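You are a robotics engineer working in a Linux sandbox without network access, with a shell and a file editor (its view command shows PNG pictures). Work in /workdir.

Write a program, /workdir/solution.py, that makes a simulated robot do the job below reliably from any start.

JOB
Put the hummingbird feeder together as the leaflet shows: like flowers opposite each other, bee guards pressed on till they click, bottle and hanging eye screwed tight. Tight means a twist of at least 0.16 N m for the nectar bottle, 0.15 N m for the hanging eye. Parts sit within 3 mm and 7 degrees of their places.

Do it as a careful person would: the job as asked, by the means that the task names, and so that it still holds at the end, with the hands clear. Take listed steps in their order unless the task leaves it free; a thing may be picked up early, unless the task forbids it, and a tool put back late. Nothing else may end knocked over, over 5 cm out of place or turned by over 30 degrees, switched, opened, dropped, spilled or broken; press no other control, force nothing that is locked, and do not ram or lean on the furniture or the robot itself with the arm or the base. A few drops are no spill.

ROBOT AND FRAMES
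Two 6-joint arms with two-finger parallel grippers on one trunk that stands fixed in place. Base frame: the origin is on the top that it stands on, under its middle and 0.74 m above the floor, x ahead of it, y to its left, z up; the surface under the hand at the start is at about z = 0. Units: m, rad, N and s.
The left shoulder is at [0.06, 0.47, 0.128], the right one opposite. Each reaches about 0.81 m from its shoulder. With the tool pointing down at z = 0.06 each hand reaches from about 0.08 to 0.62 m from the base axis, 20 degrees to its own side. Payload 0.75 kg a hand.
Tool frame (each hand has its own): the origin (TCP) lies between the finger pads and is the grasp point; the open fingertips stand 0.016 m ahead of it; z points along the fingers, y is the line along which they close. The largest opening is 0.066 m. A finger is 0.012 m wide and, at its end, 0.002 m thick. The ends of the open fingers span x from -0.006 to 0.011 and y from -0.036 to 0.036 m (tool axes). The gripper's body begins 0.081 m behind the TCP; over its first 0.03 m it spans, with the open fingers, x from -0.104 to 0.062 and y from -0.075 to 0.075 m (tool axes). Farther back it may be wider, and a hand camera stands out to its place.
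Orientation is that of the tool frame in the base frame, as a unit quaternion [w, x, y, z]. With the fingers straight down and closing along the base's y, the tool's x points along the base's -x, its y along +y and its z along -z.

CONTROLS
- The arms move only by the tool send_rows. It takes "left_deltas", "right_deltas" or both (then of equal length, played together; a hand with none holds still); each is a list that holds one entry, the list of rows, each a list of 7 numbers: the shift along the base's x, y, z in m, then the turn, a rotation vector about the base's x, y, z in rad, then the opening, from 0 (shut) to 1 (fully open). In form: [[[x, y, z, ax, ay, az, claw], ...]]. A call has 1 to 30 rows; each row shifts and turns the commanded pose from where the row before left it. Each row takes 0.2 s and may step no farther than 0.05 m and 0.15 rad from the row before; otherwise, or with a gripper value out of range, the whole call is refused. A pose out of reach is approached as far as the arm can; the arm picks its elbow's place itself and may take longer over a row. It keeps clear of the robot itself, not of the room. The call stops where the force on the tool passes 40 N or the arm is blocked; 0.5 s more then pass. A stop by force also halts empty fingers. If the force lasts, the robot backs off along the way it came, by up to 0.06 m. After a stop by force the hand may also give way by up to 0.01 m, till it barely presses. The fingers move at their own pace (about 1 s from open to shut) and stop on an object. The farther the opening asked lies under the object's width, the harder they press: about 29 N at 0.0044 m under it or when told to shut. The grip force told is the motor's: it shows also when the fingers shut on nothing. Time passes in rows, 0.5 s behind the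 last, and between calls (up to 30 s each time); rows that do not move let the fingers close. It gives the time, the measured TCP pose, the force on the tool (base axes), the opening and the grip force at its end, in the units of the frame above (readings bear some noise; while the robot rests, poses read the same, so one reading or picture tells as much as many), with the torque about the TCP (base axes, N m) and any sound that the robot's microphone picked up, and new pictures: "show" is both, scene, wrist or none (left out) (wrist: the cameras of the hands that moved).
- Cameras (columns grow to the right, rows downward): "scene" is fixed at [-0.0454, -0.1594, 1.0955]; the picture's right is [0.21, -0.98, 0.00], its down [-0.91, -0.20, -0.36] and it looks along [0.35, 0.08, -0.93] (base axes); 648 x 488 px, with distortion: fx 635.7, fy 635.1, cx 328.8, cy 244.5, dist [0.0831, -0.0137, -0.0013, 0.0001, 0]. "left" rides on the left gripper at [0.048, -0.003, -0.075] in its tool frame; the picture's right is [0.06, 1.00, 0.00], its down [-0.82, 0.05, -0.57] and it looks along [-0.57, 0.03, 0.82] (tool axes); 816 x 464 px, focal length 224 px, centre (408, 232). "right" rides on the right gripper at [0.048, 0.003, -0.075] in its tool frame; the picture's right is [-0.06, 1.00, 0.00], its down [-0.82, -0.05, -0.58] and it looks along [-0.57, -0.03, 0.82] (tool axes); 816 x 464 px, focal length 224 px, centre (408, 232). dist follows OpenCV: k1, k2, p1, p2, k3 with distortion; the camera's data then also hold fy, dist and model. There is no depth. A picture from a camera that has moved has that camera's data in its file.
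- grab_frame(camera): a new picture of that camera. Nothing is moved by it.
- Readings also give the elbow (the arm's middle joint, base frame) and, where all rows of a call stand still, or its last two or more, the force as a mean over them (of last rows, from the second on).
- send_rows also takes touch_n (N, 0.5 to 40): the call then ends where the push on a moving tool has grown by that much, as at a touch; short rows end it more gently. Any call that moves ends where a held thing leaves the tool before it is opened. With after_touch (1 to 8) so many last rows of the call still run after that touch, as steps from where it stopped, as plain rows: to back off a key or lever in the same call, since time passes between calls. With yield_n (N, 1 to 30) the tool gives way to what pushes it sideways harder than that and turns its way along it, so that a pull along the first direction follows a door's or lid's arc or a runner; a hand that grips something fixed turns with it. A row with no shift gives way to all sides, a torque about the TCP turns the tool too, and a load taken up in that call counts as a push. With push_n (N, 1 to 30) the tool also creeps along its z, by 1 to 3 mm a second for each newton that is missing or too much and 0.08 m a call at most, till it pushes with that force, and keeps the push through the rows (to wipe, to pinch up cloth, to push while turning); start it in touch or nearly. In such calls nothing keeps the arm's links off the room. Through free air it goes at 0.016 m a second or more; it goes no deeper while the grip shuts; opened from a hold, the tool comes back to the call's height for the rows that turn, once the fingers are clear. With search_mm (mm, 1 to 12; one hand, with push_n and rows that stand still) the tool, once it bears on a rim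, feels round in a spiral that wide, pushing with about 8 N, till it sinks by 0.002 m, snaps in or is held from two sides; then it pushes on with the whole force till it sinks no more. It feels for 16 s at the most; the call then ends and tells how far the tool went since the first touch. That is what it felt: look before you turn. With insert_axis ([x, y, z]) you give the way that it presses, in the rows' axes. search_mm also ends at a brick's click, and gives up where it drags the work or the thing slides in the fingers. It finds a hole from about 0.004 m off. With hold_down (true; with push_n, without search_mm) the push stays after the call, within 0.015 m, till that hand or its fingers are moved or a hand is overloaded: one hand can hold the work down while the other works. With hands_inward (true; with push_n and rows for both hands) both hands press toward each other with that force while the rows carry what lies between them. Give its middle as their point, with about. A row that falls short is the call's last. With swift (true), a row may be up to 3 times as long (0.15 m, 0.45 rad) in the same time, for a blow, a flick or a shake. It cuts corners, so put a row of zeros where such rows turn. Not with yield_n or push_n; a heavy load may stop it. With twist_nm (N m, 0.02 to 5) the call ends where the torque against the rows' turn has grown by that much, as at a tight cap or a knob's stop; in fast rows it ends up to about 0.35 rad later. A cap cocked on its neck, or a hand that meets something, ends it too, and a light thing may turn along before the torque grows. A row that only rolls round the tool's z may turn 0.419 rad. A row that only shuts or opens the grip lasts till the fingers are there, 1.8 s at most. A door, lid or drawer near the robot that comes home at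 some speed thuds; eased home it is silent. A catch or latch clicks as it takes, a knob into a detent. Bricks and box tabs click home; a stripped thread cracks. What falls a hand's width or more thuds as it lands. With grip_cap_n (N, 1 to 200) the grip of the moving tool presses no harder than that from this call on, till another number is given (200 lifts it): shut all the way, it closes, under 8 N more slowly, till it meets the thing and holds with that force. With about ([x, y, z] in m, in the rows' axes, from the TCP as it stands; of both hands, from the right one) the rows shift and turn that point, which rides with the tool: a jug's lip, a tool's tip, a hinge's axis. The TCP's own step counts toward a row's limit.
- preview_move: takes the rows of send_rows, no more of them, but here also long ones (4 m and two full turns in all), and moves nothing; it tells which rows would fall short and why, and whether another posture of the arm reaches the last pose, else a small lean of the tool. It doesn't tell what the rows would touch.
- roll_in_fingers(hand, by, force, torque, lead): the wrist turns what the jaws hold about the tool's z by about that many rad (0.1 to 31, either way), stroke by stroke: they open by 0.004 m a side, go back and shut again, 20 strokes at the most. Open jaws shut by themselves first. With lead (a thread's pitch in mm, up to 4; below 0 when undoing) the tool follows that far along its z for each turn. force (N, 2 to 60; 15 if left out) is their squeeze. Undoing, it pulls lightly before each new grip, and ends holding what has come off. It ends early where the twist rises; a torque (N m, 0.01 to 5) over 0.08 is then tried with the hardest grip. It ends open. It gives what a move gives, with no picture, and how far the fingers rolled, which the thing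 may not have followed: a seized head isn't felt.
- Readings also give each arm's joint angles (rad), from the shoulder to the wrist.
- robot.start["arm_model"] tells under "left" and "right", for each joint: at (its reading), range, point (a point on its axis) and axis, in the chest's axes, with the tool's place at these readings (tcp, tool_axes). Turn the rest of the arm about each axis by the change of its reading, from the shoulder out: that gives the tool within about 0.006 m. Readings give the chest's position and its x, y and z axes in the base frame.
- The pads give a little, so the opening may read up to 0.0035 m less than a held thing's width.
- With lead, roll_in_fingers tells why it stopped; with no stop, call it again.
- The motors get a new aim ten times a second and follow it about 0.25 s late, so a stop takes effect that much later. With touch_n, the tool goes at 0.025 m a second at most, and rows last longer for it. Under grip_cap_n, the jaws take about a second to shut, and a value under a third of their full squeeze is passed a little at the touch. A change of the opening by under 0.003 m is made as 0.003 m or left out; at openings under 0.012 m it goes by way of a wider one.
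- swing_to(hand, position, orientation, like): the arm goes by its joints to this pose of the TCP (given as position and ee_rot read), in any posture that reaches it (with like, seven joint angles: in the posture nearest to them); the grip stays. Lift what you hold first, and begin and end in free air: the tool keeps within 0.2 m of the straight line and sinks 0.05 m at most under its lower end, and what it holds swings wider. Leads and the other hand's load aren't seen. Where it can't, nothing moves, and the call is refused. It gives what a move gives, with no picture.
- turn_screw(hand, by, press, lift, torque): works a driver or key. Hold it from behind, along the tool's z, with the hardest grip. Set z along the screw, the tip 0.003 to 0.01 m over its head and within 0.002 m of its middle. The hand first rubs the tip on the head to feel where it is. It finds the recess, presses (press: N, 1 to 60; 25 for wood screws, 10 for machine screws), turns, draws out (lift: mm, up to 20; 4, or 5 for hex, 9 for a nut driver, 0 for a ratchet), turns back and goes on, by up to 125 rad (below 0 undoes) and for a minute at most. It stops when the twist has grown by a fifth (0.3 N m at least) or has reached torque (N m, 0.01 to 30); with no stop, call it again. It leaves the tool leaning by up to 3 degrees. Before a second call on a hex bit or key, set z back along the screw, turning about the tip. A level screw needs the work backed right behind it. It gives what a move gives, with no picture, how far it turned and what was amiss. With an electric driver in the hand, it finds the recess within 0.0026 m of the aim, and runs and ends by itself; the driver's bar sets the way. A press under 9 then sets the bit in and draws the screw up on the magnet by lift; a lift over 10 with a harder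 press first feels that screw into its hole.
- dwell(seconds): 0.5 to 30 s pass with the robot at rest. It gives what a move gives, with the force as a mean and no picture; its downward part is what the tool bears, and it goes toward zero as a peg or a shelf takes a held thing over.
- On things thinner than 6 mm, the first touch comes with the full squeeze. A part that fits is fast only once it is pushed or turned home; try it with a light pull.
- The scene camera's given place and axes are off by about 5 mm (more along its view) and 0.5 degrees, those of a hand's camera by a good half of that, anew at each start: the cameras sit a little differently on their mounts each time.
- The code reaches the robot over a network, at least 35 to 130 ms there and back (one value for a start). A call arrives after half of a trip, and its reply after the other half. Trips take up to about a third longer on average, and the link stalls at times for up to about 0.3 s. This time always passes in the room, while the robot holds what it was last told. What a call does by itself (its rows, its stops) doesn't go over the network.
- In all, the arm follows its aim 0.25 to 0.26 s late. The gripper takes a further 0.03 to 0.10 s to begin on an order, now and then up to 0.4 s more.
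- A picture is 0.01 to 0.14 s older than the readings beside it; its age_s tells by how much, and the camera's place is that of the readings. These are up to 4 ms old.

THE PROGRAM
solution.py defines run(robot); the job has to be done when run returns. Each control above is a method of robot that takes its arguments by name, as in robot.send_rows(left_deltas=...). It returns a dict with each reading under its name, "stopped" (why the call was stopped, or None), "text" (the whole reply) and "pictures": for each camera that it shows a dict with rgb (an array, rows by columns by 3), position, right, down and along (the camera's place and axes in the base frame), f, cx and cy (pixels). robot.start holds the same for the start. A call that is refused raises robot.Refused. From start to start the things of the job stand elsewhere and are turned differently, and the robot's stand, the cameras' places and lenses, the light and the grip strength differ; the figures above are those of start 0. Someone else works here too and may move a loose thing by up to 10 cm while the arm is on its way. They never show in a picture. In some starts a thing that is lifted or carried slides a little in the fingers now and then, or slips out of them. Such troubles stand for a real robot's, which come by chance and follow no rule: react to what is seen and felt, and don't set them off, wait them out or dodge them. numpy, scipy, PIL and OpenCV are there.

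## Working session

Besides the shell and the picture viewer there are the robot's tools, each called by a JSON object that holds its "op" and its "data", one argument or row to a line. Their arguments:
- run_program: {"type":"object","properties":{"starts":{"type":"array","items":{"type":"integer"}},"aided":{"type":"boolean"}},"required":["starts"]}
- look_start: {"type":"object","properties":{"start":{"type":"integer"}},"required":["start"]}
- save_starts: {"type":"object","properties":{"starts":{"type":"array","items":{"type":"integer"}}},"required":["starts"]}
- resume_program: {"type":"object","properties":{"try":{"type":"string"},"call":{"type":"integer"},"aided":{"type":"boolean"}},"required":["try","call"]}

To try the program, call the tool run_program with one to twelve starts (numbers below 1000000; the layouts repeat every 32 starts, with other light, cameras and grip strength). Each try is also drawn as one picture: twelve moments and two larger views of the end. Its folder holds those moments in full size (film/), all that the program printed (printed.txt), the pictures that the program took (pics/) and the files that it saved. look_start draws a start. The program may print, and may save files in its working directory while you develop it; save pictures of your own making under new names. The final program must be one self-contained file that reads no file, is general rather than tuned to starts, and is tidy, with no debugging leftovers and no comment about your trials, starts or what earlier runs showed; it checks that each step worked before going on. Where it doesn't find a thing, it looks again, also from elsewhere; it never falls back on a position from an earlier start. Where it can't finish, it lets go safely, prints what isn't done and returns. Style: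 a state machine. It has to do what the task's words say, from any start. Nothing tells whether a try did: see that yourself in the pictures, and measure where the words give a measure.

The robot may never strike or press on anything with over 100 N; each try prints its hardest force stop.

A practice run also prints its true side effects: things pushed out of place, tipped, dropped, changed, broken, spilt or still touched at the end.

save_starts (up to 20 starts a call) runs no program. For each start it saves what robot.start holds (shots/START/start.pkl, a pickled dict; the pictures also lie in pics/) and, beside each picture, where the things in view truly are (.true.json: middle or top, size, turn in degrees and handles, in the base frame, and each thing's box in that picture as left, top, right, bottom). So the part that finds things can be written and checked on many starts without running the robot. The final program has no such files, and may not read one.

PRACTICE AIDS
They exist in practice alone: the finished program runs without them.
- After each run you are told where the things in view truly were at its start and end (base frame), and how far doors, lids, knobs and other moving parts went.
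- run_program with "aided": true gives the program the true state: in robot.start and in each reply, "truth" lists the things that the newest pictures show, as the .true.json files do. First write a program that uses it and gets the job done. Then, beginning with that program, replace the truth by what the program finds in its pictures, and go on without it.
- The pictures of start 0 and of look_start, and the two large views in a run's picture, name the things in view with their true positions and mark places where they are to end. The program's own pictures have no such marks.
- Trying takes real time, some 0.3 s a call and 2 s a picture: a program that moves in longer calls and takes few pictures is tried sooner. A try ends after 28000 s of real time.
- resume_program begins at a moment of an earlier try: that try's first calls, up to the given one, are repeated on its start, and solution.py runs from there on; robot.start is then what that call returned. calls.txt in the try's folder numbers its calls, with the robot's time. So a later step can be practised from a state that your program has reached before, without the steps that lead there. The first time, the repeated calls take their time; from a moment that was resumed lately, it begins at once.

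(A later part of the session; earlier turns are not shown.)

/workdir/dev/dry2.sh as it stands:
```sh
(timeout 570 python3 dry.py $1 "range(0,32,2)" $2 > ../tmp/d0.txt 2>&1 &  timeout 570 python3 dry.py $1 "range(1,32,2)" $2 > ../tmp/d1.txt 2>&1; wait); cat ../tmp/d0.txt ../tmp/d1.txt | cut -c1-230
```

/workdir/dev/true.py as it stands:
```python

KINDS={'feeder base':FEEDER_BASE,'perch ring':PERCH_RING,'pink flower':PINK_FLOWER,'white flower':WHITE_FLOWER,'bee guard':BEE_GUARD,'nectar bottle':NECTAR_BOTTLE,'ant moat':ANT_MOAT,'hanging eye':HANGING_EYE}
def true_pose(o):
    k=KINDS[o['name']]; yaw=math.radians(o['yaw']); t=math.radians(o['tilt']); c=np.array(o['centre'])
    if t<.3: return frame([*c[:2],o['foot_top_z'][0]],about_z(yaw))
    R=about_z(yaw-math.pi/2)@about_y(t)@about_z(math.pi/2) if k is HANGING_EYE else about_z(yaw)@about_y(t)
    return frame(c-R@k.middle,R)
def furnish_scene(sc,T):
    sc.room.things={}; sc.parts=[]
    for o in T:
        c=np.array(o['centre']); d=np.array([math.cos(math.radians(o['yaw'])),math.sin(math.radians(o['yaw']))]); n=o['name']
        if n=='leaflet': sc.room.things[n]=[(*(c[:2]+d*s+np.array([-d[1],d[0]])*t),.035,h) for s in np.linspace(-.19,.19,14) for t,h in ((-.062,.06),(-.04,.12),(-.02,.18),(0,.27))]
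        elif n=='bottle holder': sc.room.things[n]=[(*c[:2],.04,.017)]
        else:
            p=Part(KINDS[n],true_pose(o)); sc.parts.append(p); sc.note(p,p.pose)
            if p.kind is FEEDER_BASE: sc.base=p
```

```bash
cd /workdir; cat src/70_mounting.py
```

```text
# ----------------------------------------------------------------- mounting

RING_RELEASE, OVER_BASE, GUARD_HEIGHT = 0.0325, 0.038, 0.0145
PROBES = np.array([[0, 0, 0], [0, 0, 0], [1, 0, 0], [-1, 0, 0], [0, 1, 0], [0, -1, 0]]) * 0.0013
SEATED = [0.001, 0.001, 0.004, 0.05, 0.05, 0.1]
ROLL_END = 2.7
Thread = collections.namedtuple("Thread", "seat pitch length period")
THREADS = {NECTAR_BOTTLE: Thread(BOTTLE_SEAT, 0.003, 26, 0.01), HANGING_EYE: Thread(EYE_SEAT, 0.0012, 45, math.pi)}
TIGHT = 0.33


class Mounting:
    """Puts the parts on the base. Each method makes one move and checks it."""

    def __init__(self, scene, handling):
        self.scene, self.handling, self.base, self.arm = scene, handling, scene.base, scene.right

    def plan(self, part, spots, leans=(0.0,), arms=None, spins=every(24)):
        """A move that brings the part to one of these spots on the base; one that is out of reach is brought nearer."""
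        def bonus(hand, spot):
            """The camera is to face the base's middle; for a thread the wrist is to have room to roll on."""
            if part.kind in THREADS:
                return -0.5 * self.arm.joints_for(hand)[5] if self.arm.ease(hand) > 0 else NEVER
            return 0.8 * unit(-self.base.pose[:2, :2] @ spot[:2]) @ hand[:2, 0]

        def goals(grasp):
            poses = [(self.base.pose @ frame(spot, about_z(spin)), spot) for spot in spots for spin in spins]
            return [(bonus(pose @ grasp, spot), pose) for pose, spot in poses]

        move = self.handling.plan(part, arms or [self.arm], leans, goals, self.base.whole) if part.upright else None
        if move is None:
            self.handling.prepare(part)
        return move

    def locate_stud(self, view):
        """Where the picture has the end of the bottle's stud; the part under it tells its height."""
        under = self.scene.mounted(NECTAR_BOTTLE, ANT_MOAT)[-1]
        found = fit(view, under.shape, under.pose, [0.005, 0.005, 0.004] + [0.001] * 3, WIDE)
        if not found.good(0.45):
            raise Trouble(f"the {under.kind.name} is not where it was")
        end = carry(found.pose, UP * (STUD_END - under.seat[2, 3]))
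        stud = fit(view, STUD, frame(end), [0.002, 0.002, 0.0003] + [0.001] * 3, (6, 4, 3, 2))
        return stud.pose[:3, 3] if under.kind is ANT_MOAT and stud.good(0.45, 12) else end

    def locate(self, view, spot, mark=None, origin=None):
        """Where the picture has a spot of the base; a mark is a shape close to the spot, at origin on the base."""
        if self.scene.mounted(NECTAR_BOTTLE):
            return self.locate_stud(view)
        found = self.scene.fit_base(view, self.base.pose)
        if not found.good(0.45, 40):
            raise Trouble("the base is not where it was")
        self.scene.note(self.base, levelled(found.pose))
        close = fit_holes(view, mark, found.pose @ frame(origin), 0.006) if mark else Fit(None)
        if not close.good(0.7, 12):
            return carry(found.pose, spot)
        seen = carry(close.pose, spot - origin)
        self.scene.note(self.base, on_table(*self.base.place, heading(seen - carry(found.pose, UP * spot[2])) - heading(spot)))
        return seen

    def insert(self, move, spot, entry, enough, peek=0.0, mark=None, hover=0.004):
        """Lines the held part up over a spot of the base and lowers it in, at least enough; gives the spot as it was seen."""
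        def off(target):
            return (arm.pose @ move.held)[:3, 3] - target

        arm, name = move.arm, move.part.kind.name
        for attempt, probe in enumerate(PROBES):
            aside = -(move.goal @ move.grasp)[:3, 0] * (peek + 0.004 * (attempt % 2) * (peek > 0))
            arm.travel(move.hand_for(carry(self.base.pose, spot) + UP * 0.02 + aside))
            for _ in range(1 if peek else 2):
                target = self.locate(self.handling.look_in_hand(move, 0.001), spot, mark, spot * [1, 1, 0]) + probe
                if (arm.pose @ move.held)[2, 2] < math.cos(0.22):
                    raise Trouble(f"the {name} sits askew in the fingers")
                if norm(off(target)[:2]) > 0.0007 or off(target)[2] > hover + 0.004:
                    arm.settle(move.hand_for(target + UP * hover), point=move.held[:3, 3])
            above = arm.pose
            arm.descend(shifted(above, -UP * (off(target)[2] + entry)), 0.002)
            depth, slipped = -off(target)[2], self.handling.slipped(move)
            depth = max(depth, -off(target)[2])
            if depth > enough and not slipped:
                return target
            arm.glide(shifted(above, UP * 0.01))
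            if slipped:
                raise Trouble(f"the {name} has slipped in the fingers")
            if depth < -0.0045:
                raise Trouble(f"something is in the {name}'s way")
        raise Trouble(f"the {name} does not go in")

    def slip_on(self, move, spot, seat, peek, mark=None):
        """Takes a part, slides it down over the pin that ends at the spot and lets it go on its seat."""
        self.handling.take(move)
        target = self.insert(move, spot, 0.008, 0.0065, peek, mark)
        move.arm.descend(move.hand_for(target + UP * (seat + 0.001 - spot[2])), 0.003, 0.002)
        self.release(move, frame([*spot[:2], seat], levelled(inverse(self.base.pose) @ move.goal)[:3, :3]), True)

    def sits(self, arm, part):
        """Whether a picture shows the part level on its seat, measured against the base where that is in view."""
        view, pose = arm.look(), part.pose
        if part.kind is BEE_GUARD:
            return fit_holes(view, SIEVE, pose, 0.005).good(0.7)
        base = self.scene.fit_base(view, self.base.pose)
        if base.good(0.45, 60):
            pose = base.pose @ part.seat
        if part.kind is PERCH_RING:
            view = view.without(ROUND_BASE.solids, pose @ inverse(part.seat))
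        spins = every(3) / 5 if part.kind in ON_SPOUTS else [0.0]
        found = max((fit(view, part.close_shape, pose @ frame(axes=about_z(spin)), SEATED, (8, 5, 3, 2)) for spin in spins),
                    key=lambda option: option.agreement)
        return found.good(0.42) and found.pose[2, 3] - pose[2, 3] < 0.006 and found.pose[2, 2] > math.cos(0.12)

    def release(self, move, seat, fast, aside=None):
        """Lets go of a part and checks that it sits there, if need be with a second look from higher up."""
        arm, part = move.arm, move.part
        self.handling.let_go(move, self.base.pose @ seat, aside)
        self.scene.mount(part, seat)
        if not self.sits(arm, part):
            arm.glide(shifted(arm.pose, UP * 0.015), 0.01)
            if not self.sits(arm, part):
                raise Trouble(f"the {part.kind.name} does not sit on its place")
        part.fast = fast

    def hand_over(self, spot):
        """A pose with the fingertips at a spot of the base and the camera towards the base's middle."""
        top = carry(self.base.pose, spot)
        hands = [frame(top, hand_axes(yaw)) @ frame(-TIP) for yaw in every(24)]
        return max(hands, key=lambda hand: self.handling.comfort(self.arm, hand, 0.0, self.base.whole)
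                   + unit(self.base.place - top[:2]) @ hand[:2, 0])

    def inspect(self, part):
        """Looks again at a part that did not seem to sit; gives whether it does."""
        self.scene.use(self.arm)
        self.arm.opening = FULL_OPENING
        for height in (0.04, 0.07):
            if not part.fast:
                self.arm.travel(self.hand_over(part.seat[:3, 3] + UP * (height + max(0.04 - part.seat[2, 3], 0.0))))
                if not self.scene.mounted(NECTAR_BOTTLE):
                    self.locate(self.arm.look(), UP)
                part.fast = self.sits(self.arm, part)
        return part.fast

    def recheck(self, part):
        if not self.inspect(part):
            raise Trouble(f"the {part.kind.name} still does not sit on its place")

    def ring(self, ring):
        """The ring is let go with the fingertips just over the base, and brushed outwards so that it cannot hang on it."""
        move = self.plan(ring, [UP * RING_RELEASE], SMALL_LEANS[:7], self.scene.arms, every(8))
        if move:
            arm = move.arm
            self.handling.take(move)
            arm.travel(shifted(move.goal @ inverse(move.held), UP * 0.032))
            spin = inverse(levelled(self.base.pose)) @ move.goal
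            for height in (0.013, 0.0):
                centre = self.locate(self.handling.look_in_hand(move), UP * OVER_BASE)
                hand = frame(centre, (self.base.pose @ spin)[:3, :3]) @ inverse(move.held)
                lowest = carry(hand, np.vstack(fingers(arm.width)))[:, 2].min()
                arm.settle(shifted(hand, UP * (height + centre[2] - lowest)), 0.001)
            self.release(move, frame(UP * RING_SEAT, spin[:3, :3]), True, 0.007 * unit((hand[:3, 3] - centre) * [1, 1, 0]))

    def brush(self, ring):
        """Pushes the wall of a ring that hangs on the base's shoulder outwards, one side after the other."""
        for side in circle(0.058, OVER_BASE, count=4):
            if self.inspect(ring):
                return
            hand, outwards = self.hand_over(side), self.base.pose[:3, :2] @ unit(side[:2]) * 0.012
            self.arm.opening = 0.0
            self.arm.travel(shifted(hand, UP * 0.025))
            self.arm.grip(0.0)
            for shift in (0.0, outwards, outwards + UP * 0.03):
                self.arm.glide(shifted(hand, shift), 0.003)
        self.recheck(ring)

    def flower(self, flower):
        """Like flowers go on opposite spouts."""
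        taken = {round(heading(other.seat[:3, 3]) / (math.pi / 2) - 0.5) % 4: other.kind
                 for other in self.scene.mounted(PINK_FLOWER, WHITE_FLOWER)}
        spouts = [k for k in range(4) if k not in taken and taken.get((k + 2) % 4, flower.kind) is flower.kind
                  and flower.kind not in (taken.get((k + 1) % 4), taken.get((k + 3) % 4))]
        move = self.plan(flower, [SPOUTS[k] + UP * SPOUT_TOP for k in spouts], SMALL_LEANS[:5])
        if move:
            spot = (inverse(self.base.pose) @ move.goal)[:3, 3]
            self.slip_on(move, spot, FLOWER_SEAT, 0.019, SPOUT)

    def guard(self, guard):
        """A guard slides down its spout by itself once its mouth is over the tip."""
        spouts = [spout for spout in SPOUTS
                  if all(norm(other.seat[:2, 3] - spout[:2]) > 0.01 for other in self.scene.mounted(BEE_GUARD))]
        move = self.plan(guard, [spout + UP * SPOUT_TOP for spout in spouts], SMALL_LEANS[:5])
        if move:
            spot = (inverse(self.base.pose) @ move.goal)[:3, 3]
            clicks = self.scene.link.clicks
            self.handling.take(move)
            self.insert(move, spot, 0.006, 0.0046, 0.013, SPOUT)
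            clicked = self.scene.link.clicks > clicks
            self.release(move, frame([*spot[:2], GUARD_SEAT if clicked else GUARD_REST]), clicked)

    def press(self, guard):
        """Presses a guard with the shut fingertips, harder and harder, till it clicks."""
        arm, spot, clicks = self.arm, guard.seat[:3, 3] + UP * GUARD_HEIGHT, self.scene.link.clicks
        self.scene.use(arm)
        arm.opening = 0.0
        for probe in PROBES[1:5]:
            hand, top = self.hand_over(spot), carry(self.base.pose, spot)
            arm.travel(shifted(hand, UP * 0.015 - hand[:3, 0] * 0.01))
            arm.grip(0.0, 40)
            hand = shifted(hand, self.locate(arm.look(), spot, SIEVE, guard.seat[:3, 3]) - top + 0.6 * probe)
            arm.settle(shifted(hand, UP * 0.003), 0.001)
            for push in (4, 10, 15, 20, 25, 29, 33):
                stopped = arm.bear(arm.solve(hand), push)
                guard.fast, sunk = self.scene.link.clicks > clicks, arm.pose[2, 3] < hand[2, 3] - 0.006
                if guard.fast or stopped or sunk:
                    break
            arm.anchor()
            arm.bear(arm.solve(hand), 0)
            arm.glide(shifted(hand, UP * 0.025))
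            if guard.fast:
                guard.seat[2, 3] = GUARD_SEAT
                return
            if sunk:
                break
        raise Trouble("a bee guard has not clicked")

    def bottle(self, bottle):
        spot = UP * COLLAR_TOP
        move = self.plan(bottle, [spot])
        if move:
            self.handling.take(move)
            self.insert(move, spot, 0.004, 0.0018, hover=0.006)
            self.screw(move)

    def moat(self, moat):
        spot = UP * STUD_END
        move = self.plan(moat, [spot])
        if move:
            self.slip_on(move, spot, MOAT_SEAT, 0.032)

    def eye(self, eye):
        """Starts the eye on its thread, holding it by the hub, where it cannot swing."""
        spot = UP * STUD_END
        move = self.plan(eye, [spot])
        if move:
            self.handling.take(move)
            for _ in range(3):
                self.insert(move, spot, 0.004, 0.001, 0.018)
                if self.catches(move):
                    self.release(move, self.on_thread(move, EYE_SEAT + 0.003), False)
                    return
            raise Trouble("the hanging eye does not catch its thread")

    def catches(self, move):
        """Gives the eye its first turn, about its own axis; gives whether the feeder then follows a light pull."""
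        arm, hand = self.arm, self.arm.pose
        foot, rolls = frame((hand @ move.held)[:3, 3]), np.linspace(0, ROLL_END - arm.joints[5], 5)
        path = [foot @ frame(axes=about_z(-roll)) @ inverse(foot) @ hand for roll in rolls]
        arm.must(arm.through([arm.bearing(arm.solve(pose), 9) for pose in path]), free=False)
        hand = arm.pose
        arm.glide(shifted(hand, UP * 0.01), 0.003)
        view, foot = self.handling.look_in_hand(move, 0.0015), (arm.pose @ move.held)[:3, 3]
        moat = max((fit(view, MOAT, frame(foot - UP * gap), HIGH_UP, WIDE) for gap in (0.014, 0.026)), key=lambda found: found.merit)
        caught = moat.good(0.4) and foot[2] - moat.pose[2, 3] < 0.019
        arm.glide(hand if caught else shifted(hand, UP * 0.025), 0.003)
        return caught

    def on_thread(self, move, height):
        """The seat of a held part that is on its thread at this height; the base is noted to stand under it."""
        pose = move.arm.pose @ move.held
        self.scene.note(self.base, on_table(*pose[:2, 3], heading(self.base.pose[:3, 0])))
        return frame(UP * height, levelled(inverse(self.base.pose) @ pose)[:3, :3])

    def screw_again(self, part):
        """Takes a new grip on a part that is on its thread but not yet tight."""
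        grasps = [grasp for grasp in part.grip.grasps(part.pose, 0.0) if self.arm.ease(part.pose @ grasp) > 0.05]
        if not grasps:
            raise Trouble(f"the {part.kind.name} is out of reach")
        move = Move(self.arm, part, min(grasps, key=lambda grasp: self.arm.solve(part.pose @ grasp)[5]), part.pose)
        self.handling.seize(move)
        self.screw(move)

    def screw(self, move):
        """Turns the held part down its thread with the wrist, taking a new grip after each stroke, and tightens it."""
        arm, part, thread = self.arm, move.part, THREADS[move.part.kind]
        foot = (arm.pose @ move.held)[:3, 3]
        hand, travel, turned = frame([*foot[:2], 0.0], arm.pose[:3, :3]), max(foot[2] - thread.seat, 0.0), 0.0
        lowest, lead, tight = arm.pose[2, 3] - travel, thread.pitch / (2 * math.pi), False

        def joints(height, roll):
            return np.r_[arm.solve(shifted(hand, UP * height))[:5], roll]

        while not tight and turned < 1.5 * thread.length:
            height, start = arm.pose[2, 3], arm.joints[5]
            arm.bear(joints(height, start), 9)
            stopped = arm.bear(joints(height - lead * (ROLL_END - start), ROLL_END), 9, twist_nm=0.1)
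            arm.anchor()
            height, roll, self.handling.carrying = arm.pose[2, 3], arm.joints[5], None
            turned += max(roll - start, 0.5)
            self.scene.mount(part, self.on_thread(move, thread.seat))
            if stopped or turned > thread.length:
                tight = self.tighten(joints(height, roll))
            if not tight:
                roll = arm.joints[5]
                back = (roll + ROLL_END) % thread.period - ROLL_END if roll > -ROLL_END else roll
                self.regrip(move, joints(height, roll), joints(lowest + max(travel - lead * turned, 0.0), back))
        self.release(move, part.seat, tight)
        if not tight:
            raise Trouble(f"the {part.kind.name} is not screwed tight")

    def regrip(self, move, q, anew):
        self.arm.bear(q, 0)
        self.arm.grip(max(move.grip.opening, 0.046))
        self.arm.bear(anew, 0)
        self.arm.grip(0.0)
        self.handling.check_grip(move)

    def tighten(self, q):
        """Turns on till the wrist lags by the twist wanted, pressing so that the base does not turn along."""
        arm, tight = self.arm, False
        for push in (16, 21, 25):
            q[5] = arm.joints[5]
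            arm.bear(q, push)
            for _ in range(8):
                q[5] += 0.012
                stopped = arm.bear(q, push)
                tight = (arm.aim[5] - arm.joints[5]) * STIFFNESS[5] > TIGHT
                if tight or stopped:
                    break
            if tight or stopped:
                break
        arm.anchor()
        q[5] = arm.joints[5]
        arm.bear(q, 0)
        return tight
```

```bash
cd /workdir; cat src/55_scene.py; cat src/50_calibration.py
```

```text
# -------------------------------------------------------------------- scene

LOOKOUTS = [(0.25, -0.41, -70), (0.43, -0.36, 0), (0.27, -0.27, 0), (0.39, -0.13, 0), (0.22, -0.07, 70), (0.16, -0.22, 170)]
FIXTURE_SOLIDS = [lathe([(radius, z) for z in np.linspace(0, min(top, 0.3), 8)], (x, y), 16) for x, y, radius, top in FIXTURES]
ANYHOW = [0.02, 0.02, 0.02, 0.05, 0.05, 0.05]
SWINGS = np.radians([12, -12, 24, -24, 36, -36, 50, -50])
ON_STUD = [0.001, 0.001, 0.001, 0.005, 0.005, 0.2]
LIKELY, SURE = 0.1, 0.3
NEARLY = [0.004, 0.004, 0.003, 0.005, 0.005, 0.04]


class Scene:
    """What is known of the parts, and the arms that look at them."""

    def __init__(self, robot):
        self.link, self.room, self.chance = Link(robot), Room(), np.random.default_rng(0)
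        self.left, self.right = self.arms = [Arm(self.link, self.room, side) for side in ("left", "right")]
        self.base, self.parts, self.unsure, self.tours = Part(FEEDER_BASE, np.eye(4)), [], [], 0

    def loose(self, *kinds):
        return [part for part in self.parts if part.kind in kinds and part.seat is None]

    def mounted(self, *kinds):
        return [part for part in self.base.riders if part.kind in kinds]

    def note(self, part, pose):
        part.pose = pose
        self.room.things[part] = part.kind.cylinders(pose)
        for rider in part.riders:
            self.note(rider, pose @ rider.seat)

    def mount(self, part, seat):
        if part.seat is None:
            self.base.riders.append(part)
        part.seat = seat
        self.note(part, self.base.pose @ seat)

    def lift(self, part):
        for lifted in part.whole:
            self.room.things.pop(lifted, None)

    def use(self, arm):
        """Sends the other arm home."""
        other = self.left if arm is self.right else self.right
        if norm((other.pose - other.home)[:3, 3]) > 0.08:
            other.travel(other.home)

    def tour(self):
        """Pictures of the whole table, each time from somewhat different places."""
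        shots = []
        for arm in self.arms:
            self.use(arm)
            arm.opening = FULL_OPENING
            for lookout in LOOKOUTS:
                x, y, yaw = lookout + self.chance.uniform(-1, 1, 3) * [0.025, 0.025, 30] * (self.tours > 0)
                poses = (frame([x, y * arm.sense, z], hand_axes(math.radians(yaw) * arm.sense)) for z in (0.22, 0.25, 0.28))
                pose = next((p for p in poses if arm.ease(p) > 0.02 and self.room.gap(arm.outline(p)) > 0.03), None)
                if pose is not None:
                    arm.travel(pose)
                    shots.append(arm.shoot())
        self.tours += 1
        return shots

    def overlook(self, place):
        """A picture from right above a place, in a list; it is empty if no camera gets there."""
        options = [(arm, frame([*place, z], hand_axes(yaw, pitch)) @ frame(-arm.seat[:3, 3]))
                   for pitch in (0.0, 0.3, 0.6) for z in (0.26, 0.32) for arm in self.arms[::-1] for yaw in every(12)]
        for arm, pose in options:
            if arm.ease(pose) > 0.1 and self.room.gap(arm.outline(pose)) > 0.03:
                self.use(arm)
                arm.travel(pose)
                return [arm.shoot()]
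        return []

    def overlook_all(self):
        """Pictures from above the places where a part seems to be, and above the things that may hide a missing one."""
        hiders = [tall.place for tall in [self.base] + self.loose(NECTAR_BOTTLE, ANT_MOAT)] + [self.room.things["holder"][0][:2]]
        return [shot for place in self.unsure + hiders * (self.missing(*LOOSE_KINDS) > 0) for shot in self.overlook(place)]

    def missing(self, *kinds):
        return sum(kind.count for kind in kinds) - len(self.loose(*kinds) + self.mounted(*kinds))

    def fit_base(self, view, guess, doubt=NEARLY, reaches=(10, 6, 4, 3, 2)):
        """Fits the base where the parts on it leave it in view."""
        def solids(*kinds):
            return [carry(part.seat, part.kind.skin) for part in self.mounted(*kinds)]

        view = view.without(solids(PINK_FLOWER, WHITE_FLOWER), guess, 4, STEMS)
        view = view.without(solids(BEE_GUARD, NECTAR_BOTTLE, ANT_MOAT, HANGING_EYE), guess, 4)
        shape = RINGED_BASE if self.mounted(PERCH_RING) else BASE
        found = fit(view, shape, guess, doubt, reaches)
        if found.good(0.3) and not found.good(0.85):
            others = [fit(view, shape, shifted(found.pose, UP * rise), doubt, (4, 3, 2)) for rise in (0.004, -0.004)]
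            found = max([found] + others, key=lambda option: option.agreement * (1.0 if option is found else 0.9))
        return found

    def find_base(self, view, doubt):
        """The best fit of the base anywhere in a picture, however it is turned."""
        best = Fit(self.base.pose)
        for guess in [self.base.pose] + BASE_PATTERN.proposals(view, 2):
            rough = fit(view, ROUND_BASE, frame(guess[:3, 3], self.base.pose[:3, :3]), doubt, (25, 16, 10, 6, 4))
            if rough.points:
                guess = spun_to_spouts(view, rough.pose, self.mounted(*ON_SPOUTS))
                best = max(best, self.fit_base(view, guess, doubt, (6, 4, 3, 2)), key=lambda found: found.merit)
        return best

    def place_base(self, views, doubt):
        best = max((self.find_base(view, doubt) for view in views), key=lambda found: found.agreement * found.merit)
        if not best.good(0.45, 60):
            raise Trouble("the base is not to be seen")
        self.note(self.base, levelled(best.pose))

    def base_stands_as_in(self, views):
        fits = [self.fit_base(view, self.base.pose) for view in views]
        return any(found.good(0.6, 60) and norm((found.pose - self.base.pose)[:2, 3]) < 0.01 for found in fits)

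    def calibrate(self, arm):
        """Calibrates an arm on the base; gives the pose from which it saw it best."""
        self.use(arm)
        calibration, posts = Calibration(arm), []
        for count, agreement in ((8, 0.72), (4, 0.68), (4, 0.6)):
            for pose in calibration.stations(self.base.pose, self.chance, count):
                arm.travel(pose)
                view = arm.look()
                found = self.find_base(view, ANYHOW)
                if found.good(agreement, 100):
                    calibration.add(view, found)
                    self.note(self.base, calibration.solve().base)
                    posts.append((found.merit, pose))
            if len(posts) >= 7:
                calibration.measure_fingers()
                solution = calibration.solve()
                if solution.agreeing >= 7:
                    arm.calibrated = True
                    self.note(self.base, solution.base)
                    return max(posts, key=lambda post: post[0])[1]
        arm.zero, arm.seat = np.zeros(6), calibration.seat
        raise Trouble(f"the {arm.side} arm's pictures of the base do not agree")

    def calibrate_both(self):
        """Calibrates the arms, then makes them agree on the base once it has stood still for both."""
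        x, y = self.base.place
        self.room.things["unseen"] = [(x, y, 0.5, 0.06)] + [(*spot[:2], 0.06, 0.15) for spot in circle(0.25, 0.0, (x, y), 14)]
        posts, places = {}, {}
        for arm in self.arms:
            posts[arm], places[arm] = self.calibrate(arm), self.base.pose
        for arm in self.arms * 2:
            self.use(arm)
            arm.travel(posts[arm])
            self.place_base([arm.look()], ON_TABLE)
            if norm((self.base.pose - places[arm])[:2, 3]) < 0.004:
                break
            places[arm] = self.base.pose
        self.note(self.base, reconcile(places))
        del self.room.things["unseen"]

    def survey(self, views):
        """Finds the leaflet, the base, the loose parts and the bottle holder."""
        if "holder" not in self.room.things:
            self.room.put_leaflet(find_leaflet(views))
        views = [view.without([LEAFLET], self.room.panel, 4).without(FIXTURE_SOLIDS, np.eye(4)) for view in views]
        self.place_base(views, ON_TABLE)
        for part in self.loose(*LOOSE_KINDS):
            self.lift(part)
        self.parts, self.unsure, whole_views = [], [], views
        for part in self.base.whole:
            views = [view.without([part.kind.skin], part.pose) for view in views]
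        holder = self.room.things.pop("holder", None)
        for kind in LOOSE_KINDS:
            doubtful = [part for part in self.mounted(kind) if not part.fast]
            count = kind.count - len(self.mounted(kind)) + len(doubtful)
            for score, part in find_parts(views, kind, count, self.room) if count else ():
                if -0.1 < score < SURE:
                    self.unsure.append(part.place)
                if score > (LIKELY if self.missing(kind) else SURE):
                    self.parts.append(part)
                    self.note(part, part.pose)
                    views = [view.without(kind.lying_shape.solids, part.pose) for view in views]
            if len(self.loose(kind) + self.mounted(kind)) > kind.count:
                self.base.riders.remove(doubtful[-1])
                self.lift(doubtful[-1])
        self.put_holder(holder[0][:2] if holder else None, views)
        self.find_riders(whole_views)

    def find_riders(self, views):
        """Notes missing parts that turn out to rest on their places on the base."""
        for kind in LOOSE_KINDS:
            for seat in (frame(spot, about_z(spin)) for spot in RESTS[kind] for spin in every(8) / 2):
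                if self.missing(kind) and all(norm((rider.seat - seat)[:3, 3]) > 0.011 for rider in self.base.riders):
                    score, part = support(views, Part(kind, self.base.pose @ seat))
                    found = inverse(self.base.pose) @ part.pose
                    if score > SURE and norm((found - seat)[:2, 3]) < 0.005:
                        self.mount(part, frame(seat[:3, 3], found[:3, :3]))

    def put_holder(self, place, views):
        """The holder is under a bottle that stands at first; while no bottle is seen, one is allowed for in it."""
        standing = [bottle for bottle in self.loose(NECTAR_BOTTLE) if bottle.upright]
        if place is None:
            place = standing[0].place if standing else find_holder(views)
        self.room.things["holder"] = [(*place, 0.04, 0.15 if self.missing(NECTAR_BOTTLE) else 0.017)]
        for bottle in standing:
            self.note(bottle, frame([*bottle.place, HOLDER_FLOOR * (norm(bottle.place - place) < 0.02)]))

    def sight(self, arm, part):
        """Looks at a part, a loose one if need be also around its place, and notes where it is."""
        def away(found):
            return norm(Part(part.kind, found.pose).place - part.place)

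        view = arm.look()
        if part is self.base:
            found = self.fit_base(view, part.pose, ON_TABLE, WIDE)
        elif part.seat is not None:
            found = self.fit_on_thread(view, part)
        else:
            found = fit_close(view, part.kind, part.pose)
            others = [] if found.good(0.55) else sightings(view, part.kind)
            better = [other for other in others if other.good(max(found.agreement + 0.15, 0.55)) and away(other) < 0.03]
            found = min(better, key=away, default=found)
        if not found.good(0.35):
            raise Trouble(f"the {part.kind.name} is not where it was")
        self.note(part, levelled(found.pose) if part is self.base else found.pose)

    def fit_on_thread(self, view, part):
        """The moat, or else the bottle, tells where the feeder stands; the eye's own outline tells how it is turned."""
        under = self.mounted(NECTAR_BOTTLE, ANT_MOAT)[-1]
        found = fit(view if part is under else view.without(EYE.solids, part.pose), under.shape, under.pose, HIGH_UP, WIDE)
        if found.good(0.35):
            self.note(self.base, shifted(self.base.pose, (found.pose - under.pose)[:3, 3]))
            if part is not under:
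                found = max((fit(view, part.close_shape, part.pose @ frame(axes=about_z(spin)), ON_STUD, WIDE[2:])
                             for spin in wrap(every(6)) / 2), key=lambda option: option.merit * (2 + option.pose[:3, 0] @ part.pose[:3, 0]))
                self.mount(part, frame(part.seat[:3, 3], self.base.pose[:3, :3].T @ found.pose[:3, :3]))
        return found

    def in_hand(self, arm, part, held, view):
        """A part's pose in the hand, as the picture shows it; it may have swung about the pads."""
        def fitted(swing):
            guess = arm.pose @ frame(part.grip.pad, about_y(swing)) @ frame(-part.grip.pad) @ held
            if shape is GUARD and part.upright:
                return fit_holes(view, SIEVE, guess, 0.0025)
            return fit(view, shape, guess, doubt, WIDE if shape is CAP else (8, 4, 3, 2), arm.pose[:3, :3])

        shape = part.close_shape
        doubt = [0.002, 0.001, 0.002, 0.04 if shape is RING else 0.01, 0.04, 0.03]
        found = self.fit_base(view, arm.pose @ held) if part is self.base else fitted(0.0)
        if part.kind not in (FEEDER_BASE, NECTAR_BOTTLE) and not found.good(0.6):
            other = max(map(fitted, SWINGS), key=lambda option: option.merit)
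            found = other if other.good(max(found.agreement + 0.2, 0.6)) else found
        return inverse(arm.pose) @ found.pose if found.good(0.35) else held


# -------------------------------------------------------------- calibration

Solution = collections.namedtuple("Solution", "errors cost agreeing base")


class Calibration:
    """Finds an arm's joint zeros and its camera's seat from pictures of the base and of the fingers."""

    DOUBT = np.array([0.04] * 6 + [0.003] * 3 + [0.006] * 3)

    def __init__(self, arm):
        self.arm, self.seat = arm, arm.seat
        self.sightings, self.pictures, self.tips = [], [], None
        self.errors = np.zeros(12)

    def stations(self, base, chance, count):
        """Poses of the hand that show the base, with the joints as different as may be."""
        arm, poses = self.arm, []
        for _ in range(4000):
            yaw = heading(base[:3, 3] - arm.shoulder) + chance.uniform(-2.8, 2.8)
            axes = turn([*chance.uniform(-0.65, 0.65, 2), 0.0]) @ hand_axes(yaw)
            aside = about_z(yaw)[:, 0] * chance.uniform(0.02, 0.05)
            pose = frame(base[:3, 3] + UP * 0.04 - axes[:, 2] * chance.uniform(0.09, 0.16) + aside, axes)
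            if len(poses) < 80 and arm.ease(pose) > 0.15 and arm.room.gap(arm.outline(pose)) > 0.03:
                poses.append(pose)
        if len(poses) < count:
            raise Trouble(f"the {arm.side} arm cannot get near the base")
        joints = np.array([arm.joints_for(pose) for pose in poses]) * [1, 2, 2, 1.5, 1.5, 0.5]
        return [poses[k] for k in sorted(spread(joints, count), key=lambda k: joints[k, 5])]

    def add(self, view, found):
        weight = np.linalg.cholesky(np.linalg.inv(found.spread + np.diag([0.0003 ** 2] * 3 + [0.003 ** 2] * 3))).T
        self.sightings.append((self.arm.joints, inverse(view.camera) @ found.pose, weight))
        self.pictures.append(view.rgb)
        self.last_view = view

    def measure_fingers(self):
        """The fingers stay put in all pictures while the table behind them changes."""
        view = copy.copy(self.last_view)
        view.rgb, view.camera = np.mean(self.pictures, axis=0), self.seat
        view.hidden = np.zeros_like(view.hidden)
        view = view.without(finger_roots(self.arm.width), np.eye(4), 8)
        found = fit(view, Shape("dark", fingers(self.arm.width)), np.eye(4), [0.003] * 3 + [1e-5] * 3, (14, 10, 6, 4, 2, 2))
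        if found.good(0.5):
            self.tips = -found.pose[:3, 3], np.linalg.cholesky(np.linalg.inv(found.spread[:3, :3] + np.eye(3) * 0.0005 ** 2)).T

    def seat_with(self, errors):
        return frame(self.seat[:3, 3] + errors[6:9], turn(errors[9:12]) @ self.seat[:3, :3])

    def seen_at(self, errors, sighting):
        return self.arm.forward(sighting[0] + errors[:6]) @ self.seat_with(errors) @ sighting[1]

    def attempt(self, groups):
        """The best errors if the base stood still during each group of sightings."""
        def misses(x):
            result = [x[:12] / self.DOUBT]
            if self.tips:
                result.append(self.tips[1] @ (x[6:9] + np.cross(x[9:12], [0, 0, 0.008] - self.seat[:3, 3]) - self.tips[0]))
            for group, place in zip(groups, x[12:].reshape(-1, 3)):
                for sighting in group:
                    off = inverse(on_table(*place)) @ self.seen_at(x, sighting)
                    result.append(sighting[2] @ np.r_[off[:3, 3], wrap_spin(off[:3, :3], 4)])
            return np.concatenate(result)

        firsts = [self.seen_at(self.errors, group[0]) for group in groups]
        start = np.concatenate([self.errors] + [[*pose[:2, 3], heading(pose[:3, 0])] for pose in firsts])
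        best = least_squares(misses, start, x_scale=np.r_[self.DOUBT, [0.01] * 3 * len(groups)], loss="cauchy", f_scale=3)
        misfits = np.mean(best.fun[-6 * len(self.sightings):].reshape(-1, 6) ** 2, axis=1)
        return Solution(best.x[:12], best.cost, int(np.sum(misfits < 7)), on_table(*best.x[-3:]))

    def solve(self):
        """Updates the arm with the best solution, which allows for the base having been moved once."""
        seen = self.sightings
        best = self.attempt([seen])
        if best.agreeing < len(seen):
            splits = [self.attempt([seen[:k], seen[k:]]) for k in range(2, len(seen) - 1)]
            best = min([best] + splits, key=lambda option: option.cost)
        self.errors = best.errors
        self.arm.zero, self.arm.seat = self.errors[:6], self.seat_with(self.errors)
        return best


def reconcile(places):
    """Turns both arms' waist zeros so that they agree on the base, given where each has it; gives its pose."""
    def swung(arm, angle):
        return frame(arm.shoulder, about_z(angle)) @ frame(-arm.shoulder) @ places[arm]

    def misses(angles):
        return np.r_[(swung(arms[0], angles[0]) - swung(arms[1], angles[1]))[:2, 3] / 0.001, angles / 0.04]

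    arms = list(places)
    angles = least_squares(misses, np.zeros(2), x_scale=0.01).x
    for arm, angle in zip(arms, angles):
        arm.zero[0] += arm.sense * angle
    return swung(arms[1], angles[1])
```

```bash
cd /workdir/dev; export OMP_NUM_THREADS=1; timeout 500 bash dry2.sh "[0]" 19 2>&1 | tail -5; cat build.sh; cat aid.py
```

```text
moves 16.5 18
7 0 10 2s riL bo10> TROUBLE no loose bee guard is to be seen base [ 0.187 -0.019]
moves 15.6875 18
#!/bin/bash
cd /workdir; cat src/[0-8]*.py dev/true.py dev/aid.py dev/$1.py > solution.py; python3 -c "import ast;ast.parse(open('solution.py').read())"

import pickle,time,traceback
np.set_printoptions(precision=4, suppress=True, linewidth=200)
LOG=open('log.txt','w'); TXT=open('texts.txt','w'); NCALL=[0]; LINK=[None]; SHOW=[0]; REC=[]; FITS=[]; SHOTS={}
def log(*a): print('#%d'%NCALL[0],*a,file=LOG); LOG.flush()
def mm(v): return (np.asarray(v)*1000).round(1)
NAMES={v:k for k,v in KINDS.items()}
def tp(part,near=None):
    near=part.place if near is None else near
    O=[o for o in LINK[0].reply.get('truth') or [] if o['name']==NAMES[part.kind]]
    if not O: return None
    o=min(O,key=lambda o:norm(np.array(o['centre'][:2])-near[:2])); return 'T(%d %d z%d yaw%d tilt%d)'%(*np.round(np.array(o['centre'][:2])*1000),round(o['foot_top_z'][0]*1000),o['yaw'],o['tilt'])
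def hook(cls,name,before=None,after=None):
    f=getattr(cls,name)
    def g(*a,**k):
        if before: before(*a,**k)
        r=f(*a,**k)
        if after: after(r,*a,**k)
        return r
    setattr(cls,name,g)
def _called(r,self,name,**k):
    NCALL[0]+=1; LINK[0]=self
    extra=[l for l in r['text'].split('\n') if not l.startswith(('left_','left j','right_','right j','chest','t:','stops so far'))] if name!='grab_frame' else []
    side=k.get('hand') or k.get('camera') or ('left' if 'left_deltas' in k else 'right')
    print(f'#{NCALL[0]}',name,{a:(b if 'deltas' not in a else len(b[0])) for a,b in k.items() if a not in('position','orientation','like')},*[self.reply[side+'_'+n] for n in('position','wrist_force','ft_torque','gripper_width','grip_force')],extra,file=TXT); TXT.flush()
    if extra: log('   !',' | '.join(extra)[:230])
hook(Link,'call',after=_called)
hook(Arm,'send',after=lambda r,s,aims,free=True,**o:REC.append(dict(n=NCALL[0],side=s.side,aim=s.aim,q=s.joints,f=s.reading('wrist_force'),m=s.reading('ft_torque'),adrift=s.adrift,free=free,pose=s.pose,lead=s.lead.copy())))
def show(view,items,name):
    im=cv2.resize(np.clip(view.rgb,0,255).astype(np.uint8)[:,:,::-1],None,fx=2,fy=2,interpolation=cv2.INTER_CUBIC)
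    for shape,pose in items:
        P,n,r=view.contour(shape,pose)
        for w in view.project(carry(pose,P)): cv2.circle(im,tuple(np.round((w+.5)*16-4).astype(int)),6,(255,255,0),-1,cv2.LINE_AA,3)
    cv2.imwrite(f'o{NCALL[0]:04d}_{name}.jpg',im[:700,300:1332])
_fit=fit
def fit(view,shape,guess,*a,**k):
    f=_fit(view,shape,guess,*a,**k)
    if SHOW[0]:
        FITS.append((NCALL[0],shape.colour,guess,f.pose,f.agreement))
        name={id(SPOUT):'spout',id(STUD):'stud',id(CLOSE_EYE):'dim',id(CAP):'cap',id(BASE):'base',id(RINGED_BASE):'base'}.get(id(shape),shape.colour)
        show(view,[(shape,f.pose)],name); log('     fit',name,'%.2f/%d'%(f.agreement,f.points),mm(f.pose[:3,3]-guess[:3,3]),np.degrees(turn_of(f.pose[:3,:3]@guess[:3,:3].T)).round(1))
    return f
_fh=fit_holes
def fit_holes(view,shape,guess,reach):
    f=_fh(view,shape,guess,reach); name='spout' if shape is SPOUT else 'sieve'
    if SHOW[0]: FITS.append((NCALL[0],shape.colour,guess,f.pose,f.agreement)); show(view,[(SPOUT if shape is SPOUT else GUARD,f.pose)],name); log('     fit',name,'%.2f/%d'%(f.agreement,f.points),mm(f.pose[:3,3]-guess[:3,3]))
    return f
def _quiet(*a,**k): SHOW[0]=0
def _surveyed(r,sc,views):
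    SHOW[0]=1; log('survey',' '.join('%s(%d %d%s)'%(p.kind.name[:3],*p.place*1000,'' if p.upright else ' lying') for p in [sc.base]+sc.parts if p.seat is None))
hook(Scene,'survey',_quiet,_surveyed)
hook(Calibration,'solve',after=lambda r,c:c.tips and log('calibrated',c.arm.side,len(c.sightings),'agree %d cost %.0f'%(r.agreeing,r.cost),mm(c.errors)))
hook(Scene,'calibrate_both',after=lambda r,sc:log('base',mm(sc.base.place),round(math.degrees(heading(sc.base.pose[:3,0]))),tp(sc.base),[mm(a.zero[0]) for a in sc.arms]))
hook(Handling,'take',lambda h,m:log('TAKE',m.part.kind.name,m.arm.side,'score %.1f'%m.score,mm(m.part.place),'->',mm(m.goal[:3,3]),'tilts',*[round(math.degrees(angle_between((p@m.grasp)[:3,2],-UP))) for p in (m.part.pose,m.goal)]),
     lambda r,h,m:log('  held',mm(m.held[:3,3]-inverse(m.grasp)[:3,3]),'w',m.arm.width,m.arm.reading('grip_force'),tp(m.part)))
hook(Handling,'let_go',lambda h,m,*p:log('  let go',mm((m.arm.pose@m.held)[:3,3]),m.arm.reading('wrist_force')))
hook(Scene,'sight',after=lambda r,sc,a,p:log('  seen',mm(p.place),tp(p)))
hook(Arm,'settle',lambda a,p,*x,**k:setattr(a,'n0',NCALL[0]),lambda r,a,p,*x,**k:log('    settled',NCALL[0]-a.n0,mm((a.pose-p)[:3,3])))
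hook(Mounting,'insert',after=lambda r,s,m,*a,**k:log('  in',mm((m.arm.pose@m.held)[:3,3]-r),m.arm.reading('wrist_force')))
hook(Mounting,'release',after=lambda r,s,m,*a:log('  ON',m.part.kind.name,tp(m.part),tp(s.base)))
hook(Arm,'descend',lambda a,h,*x:setattr(a,'p0',(NCALL[0],a.pose,a.joints)),lambda r,a,h,*x:log('    down',NCALL[0]-a.p0[0],mm((a.pose-a.p0[1])[:3,3]),'short',mm((a.pose-h)[2,3]),a.reading('wrist_force')[2]))
hook(Handling,'slipped',lambda h,m:setattr(m,'h0',m.held),lambda r,h,m:log('    slipped',r,mm((m.held-m.h0)[:3,3]),round(math.degrees(angle_between(m.held[:3,2],m.h0[:3,2])))))
hook(Arm,'bear',after=lambda r,a,q,push,**k:log('    bear',push,mm(a.pose[:3,3]),'roll %.2f lag %.3f'%(a.joints[5],q[5]-a.joints[5]),a.reading('wrist_force'),a.reading('ft_torque')[2],a.width))
hook(Mounting,'catches',after=lambda r,s,m:log('  CATCH',r,tp(m.part)))
hook(Surprise,'__init__',lambda t,*a:log('SURPRISE'))
hook(Trouble,'__init__',lambda t,*a:log('TROUBLE',*a))
ARMS={}
def _shot(r,a): ARMS[a.side]=a; SHOTS[NCALL[0]]=dict(side=a.side,q=r.joints,w=r.width,truth=a.link.reply.get('truth'),**{k:r.picture[k] for k in('f','cx','cy')})
hook(Arm,'shoot',after=_shot)
_run=run
def run(robot):
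    try: (EXPERIMENT if 'EXPERIMENT' in globals() else _run)(robot)
    except Exception: log(traceback.format_exc()); print('CRASH')
    finally: pickle.dump(dict(REC=REC,FITS=FITS,SHOTS=SHOTS,CAL={k:(a.zero,a.seat) for k,a in ARMS.items()}),open('rec.pkl','wb')); log('end',time.process_time())
```

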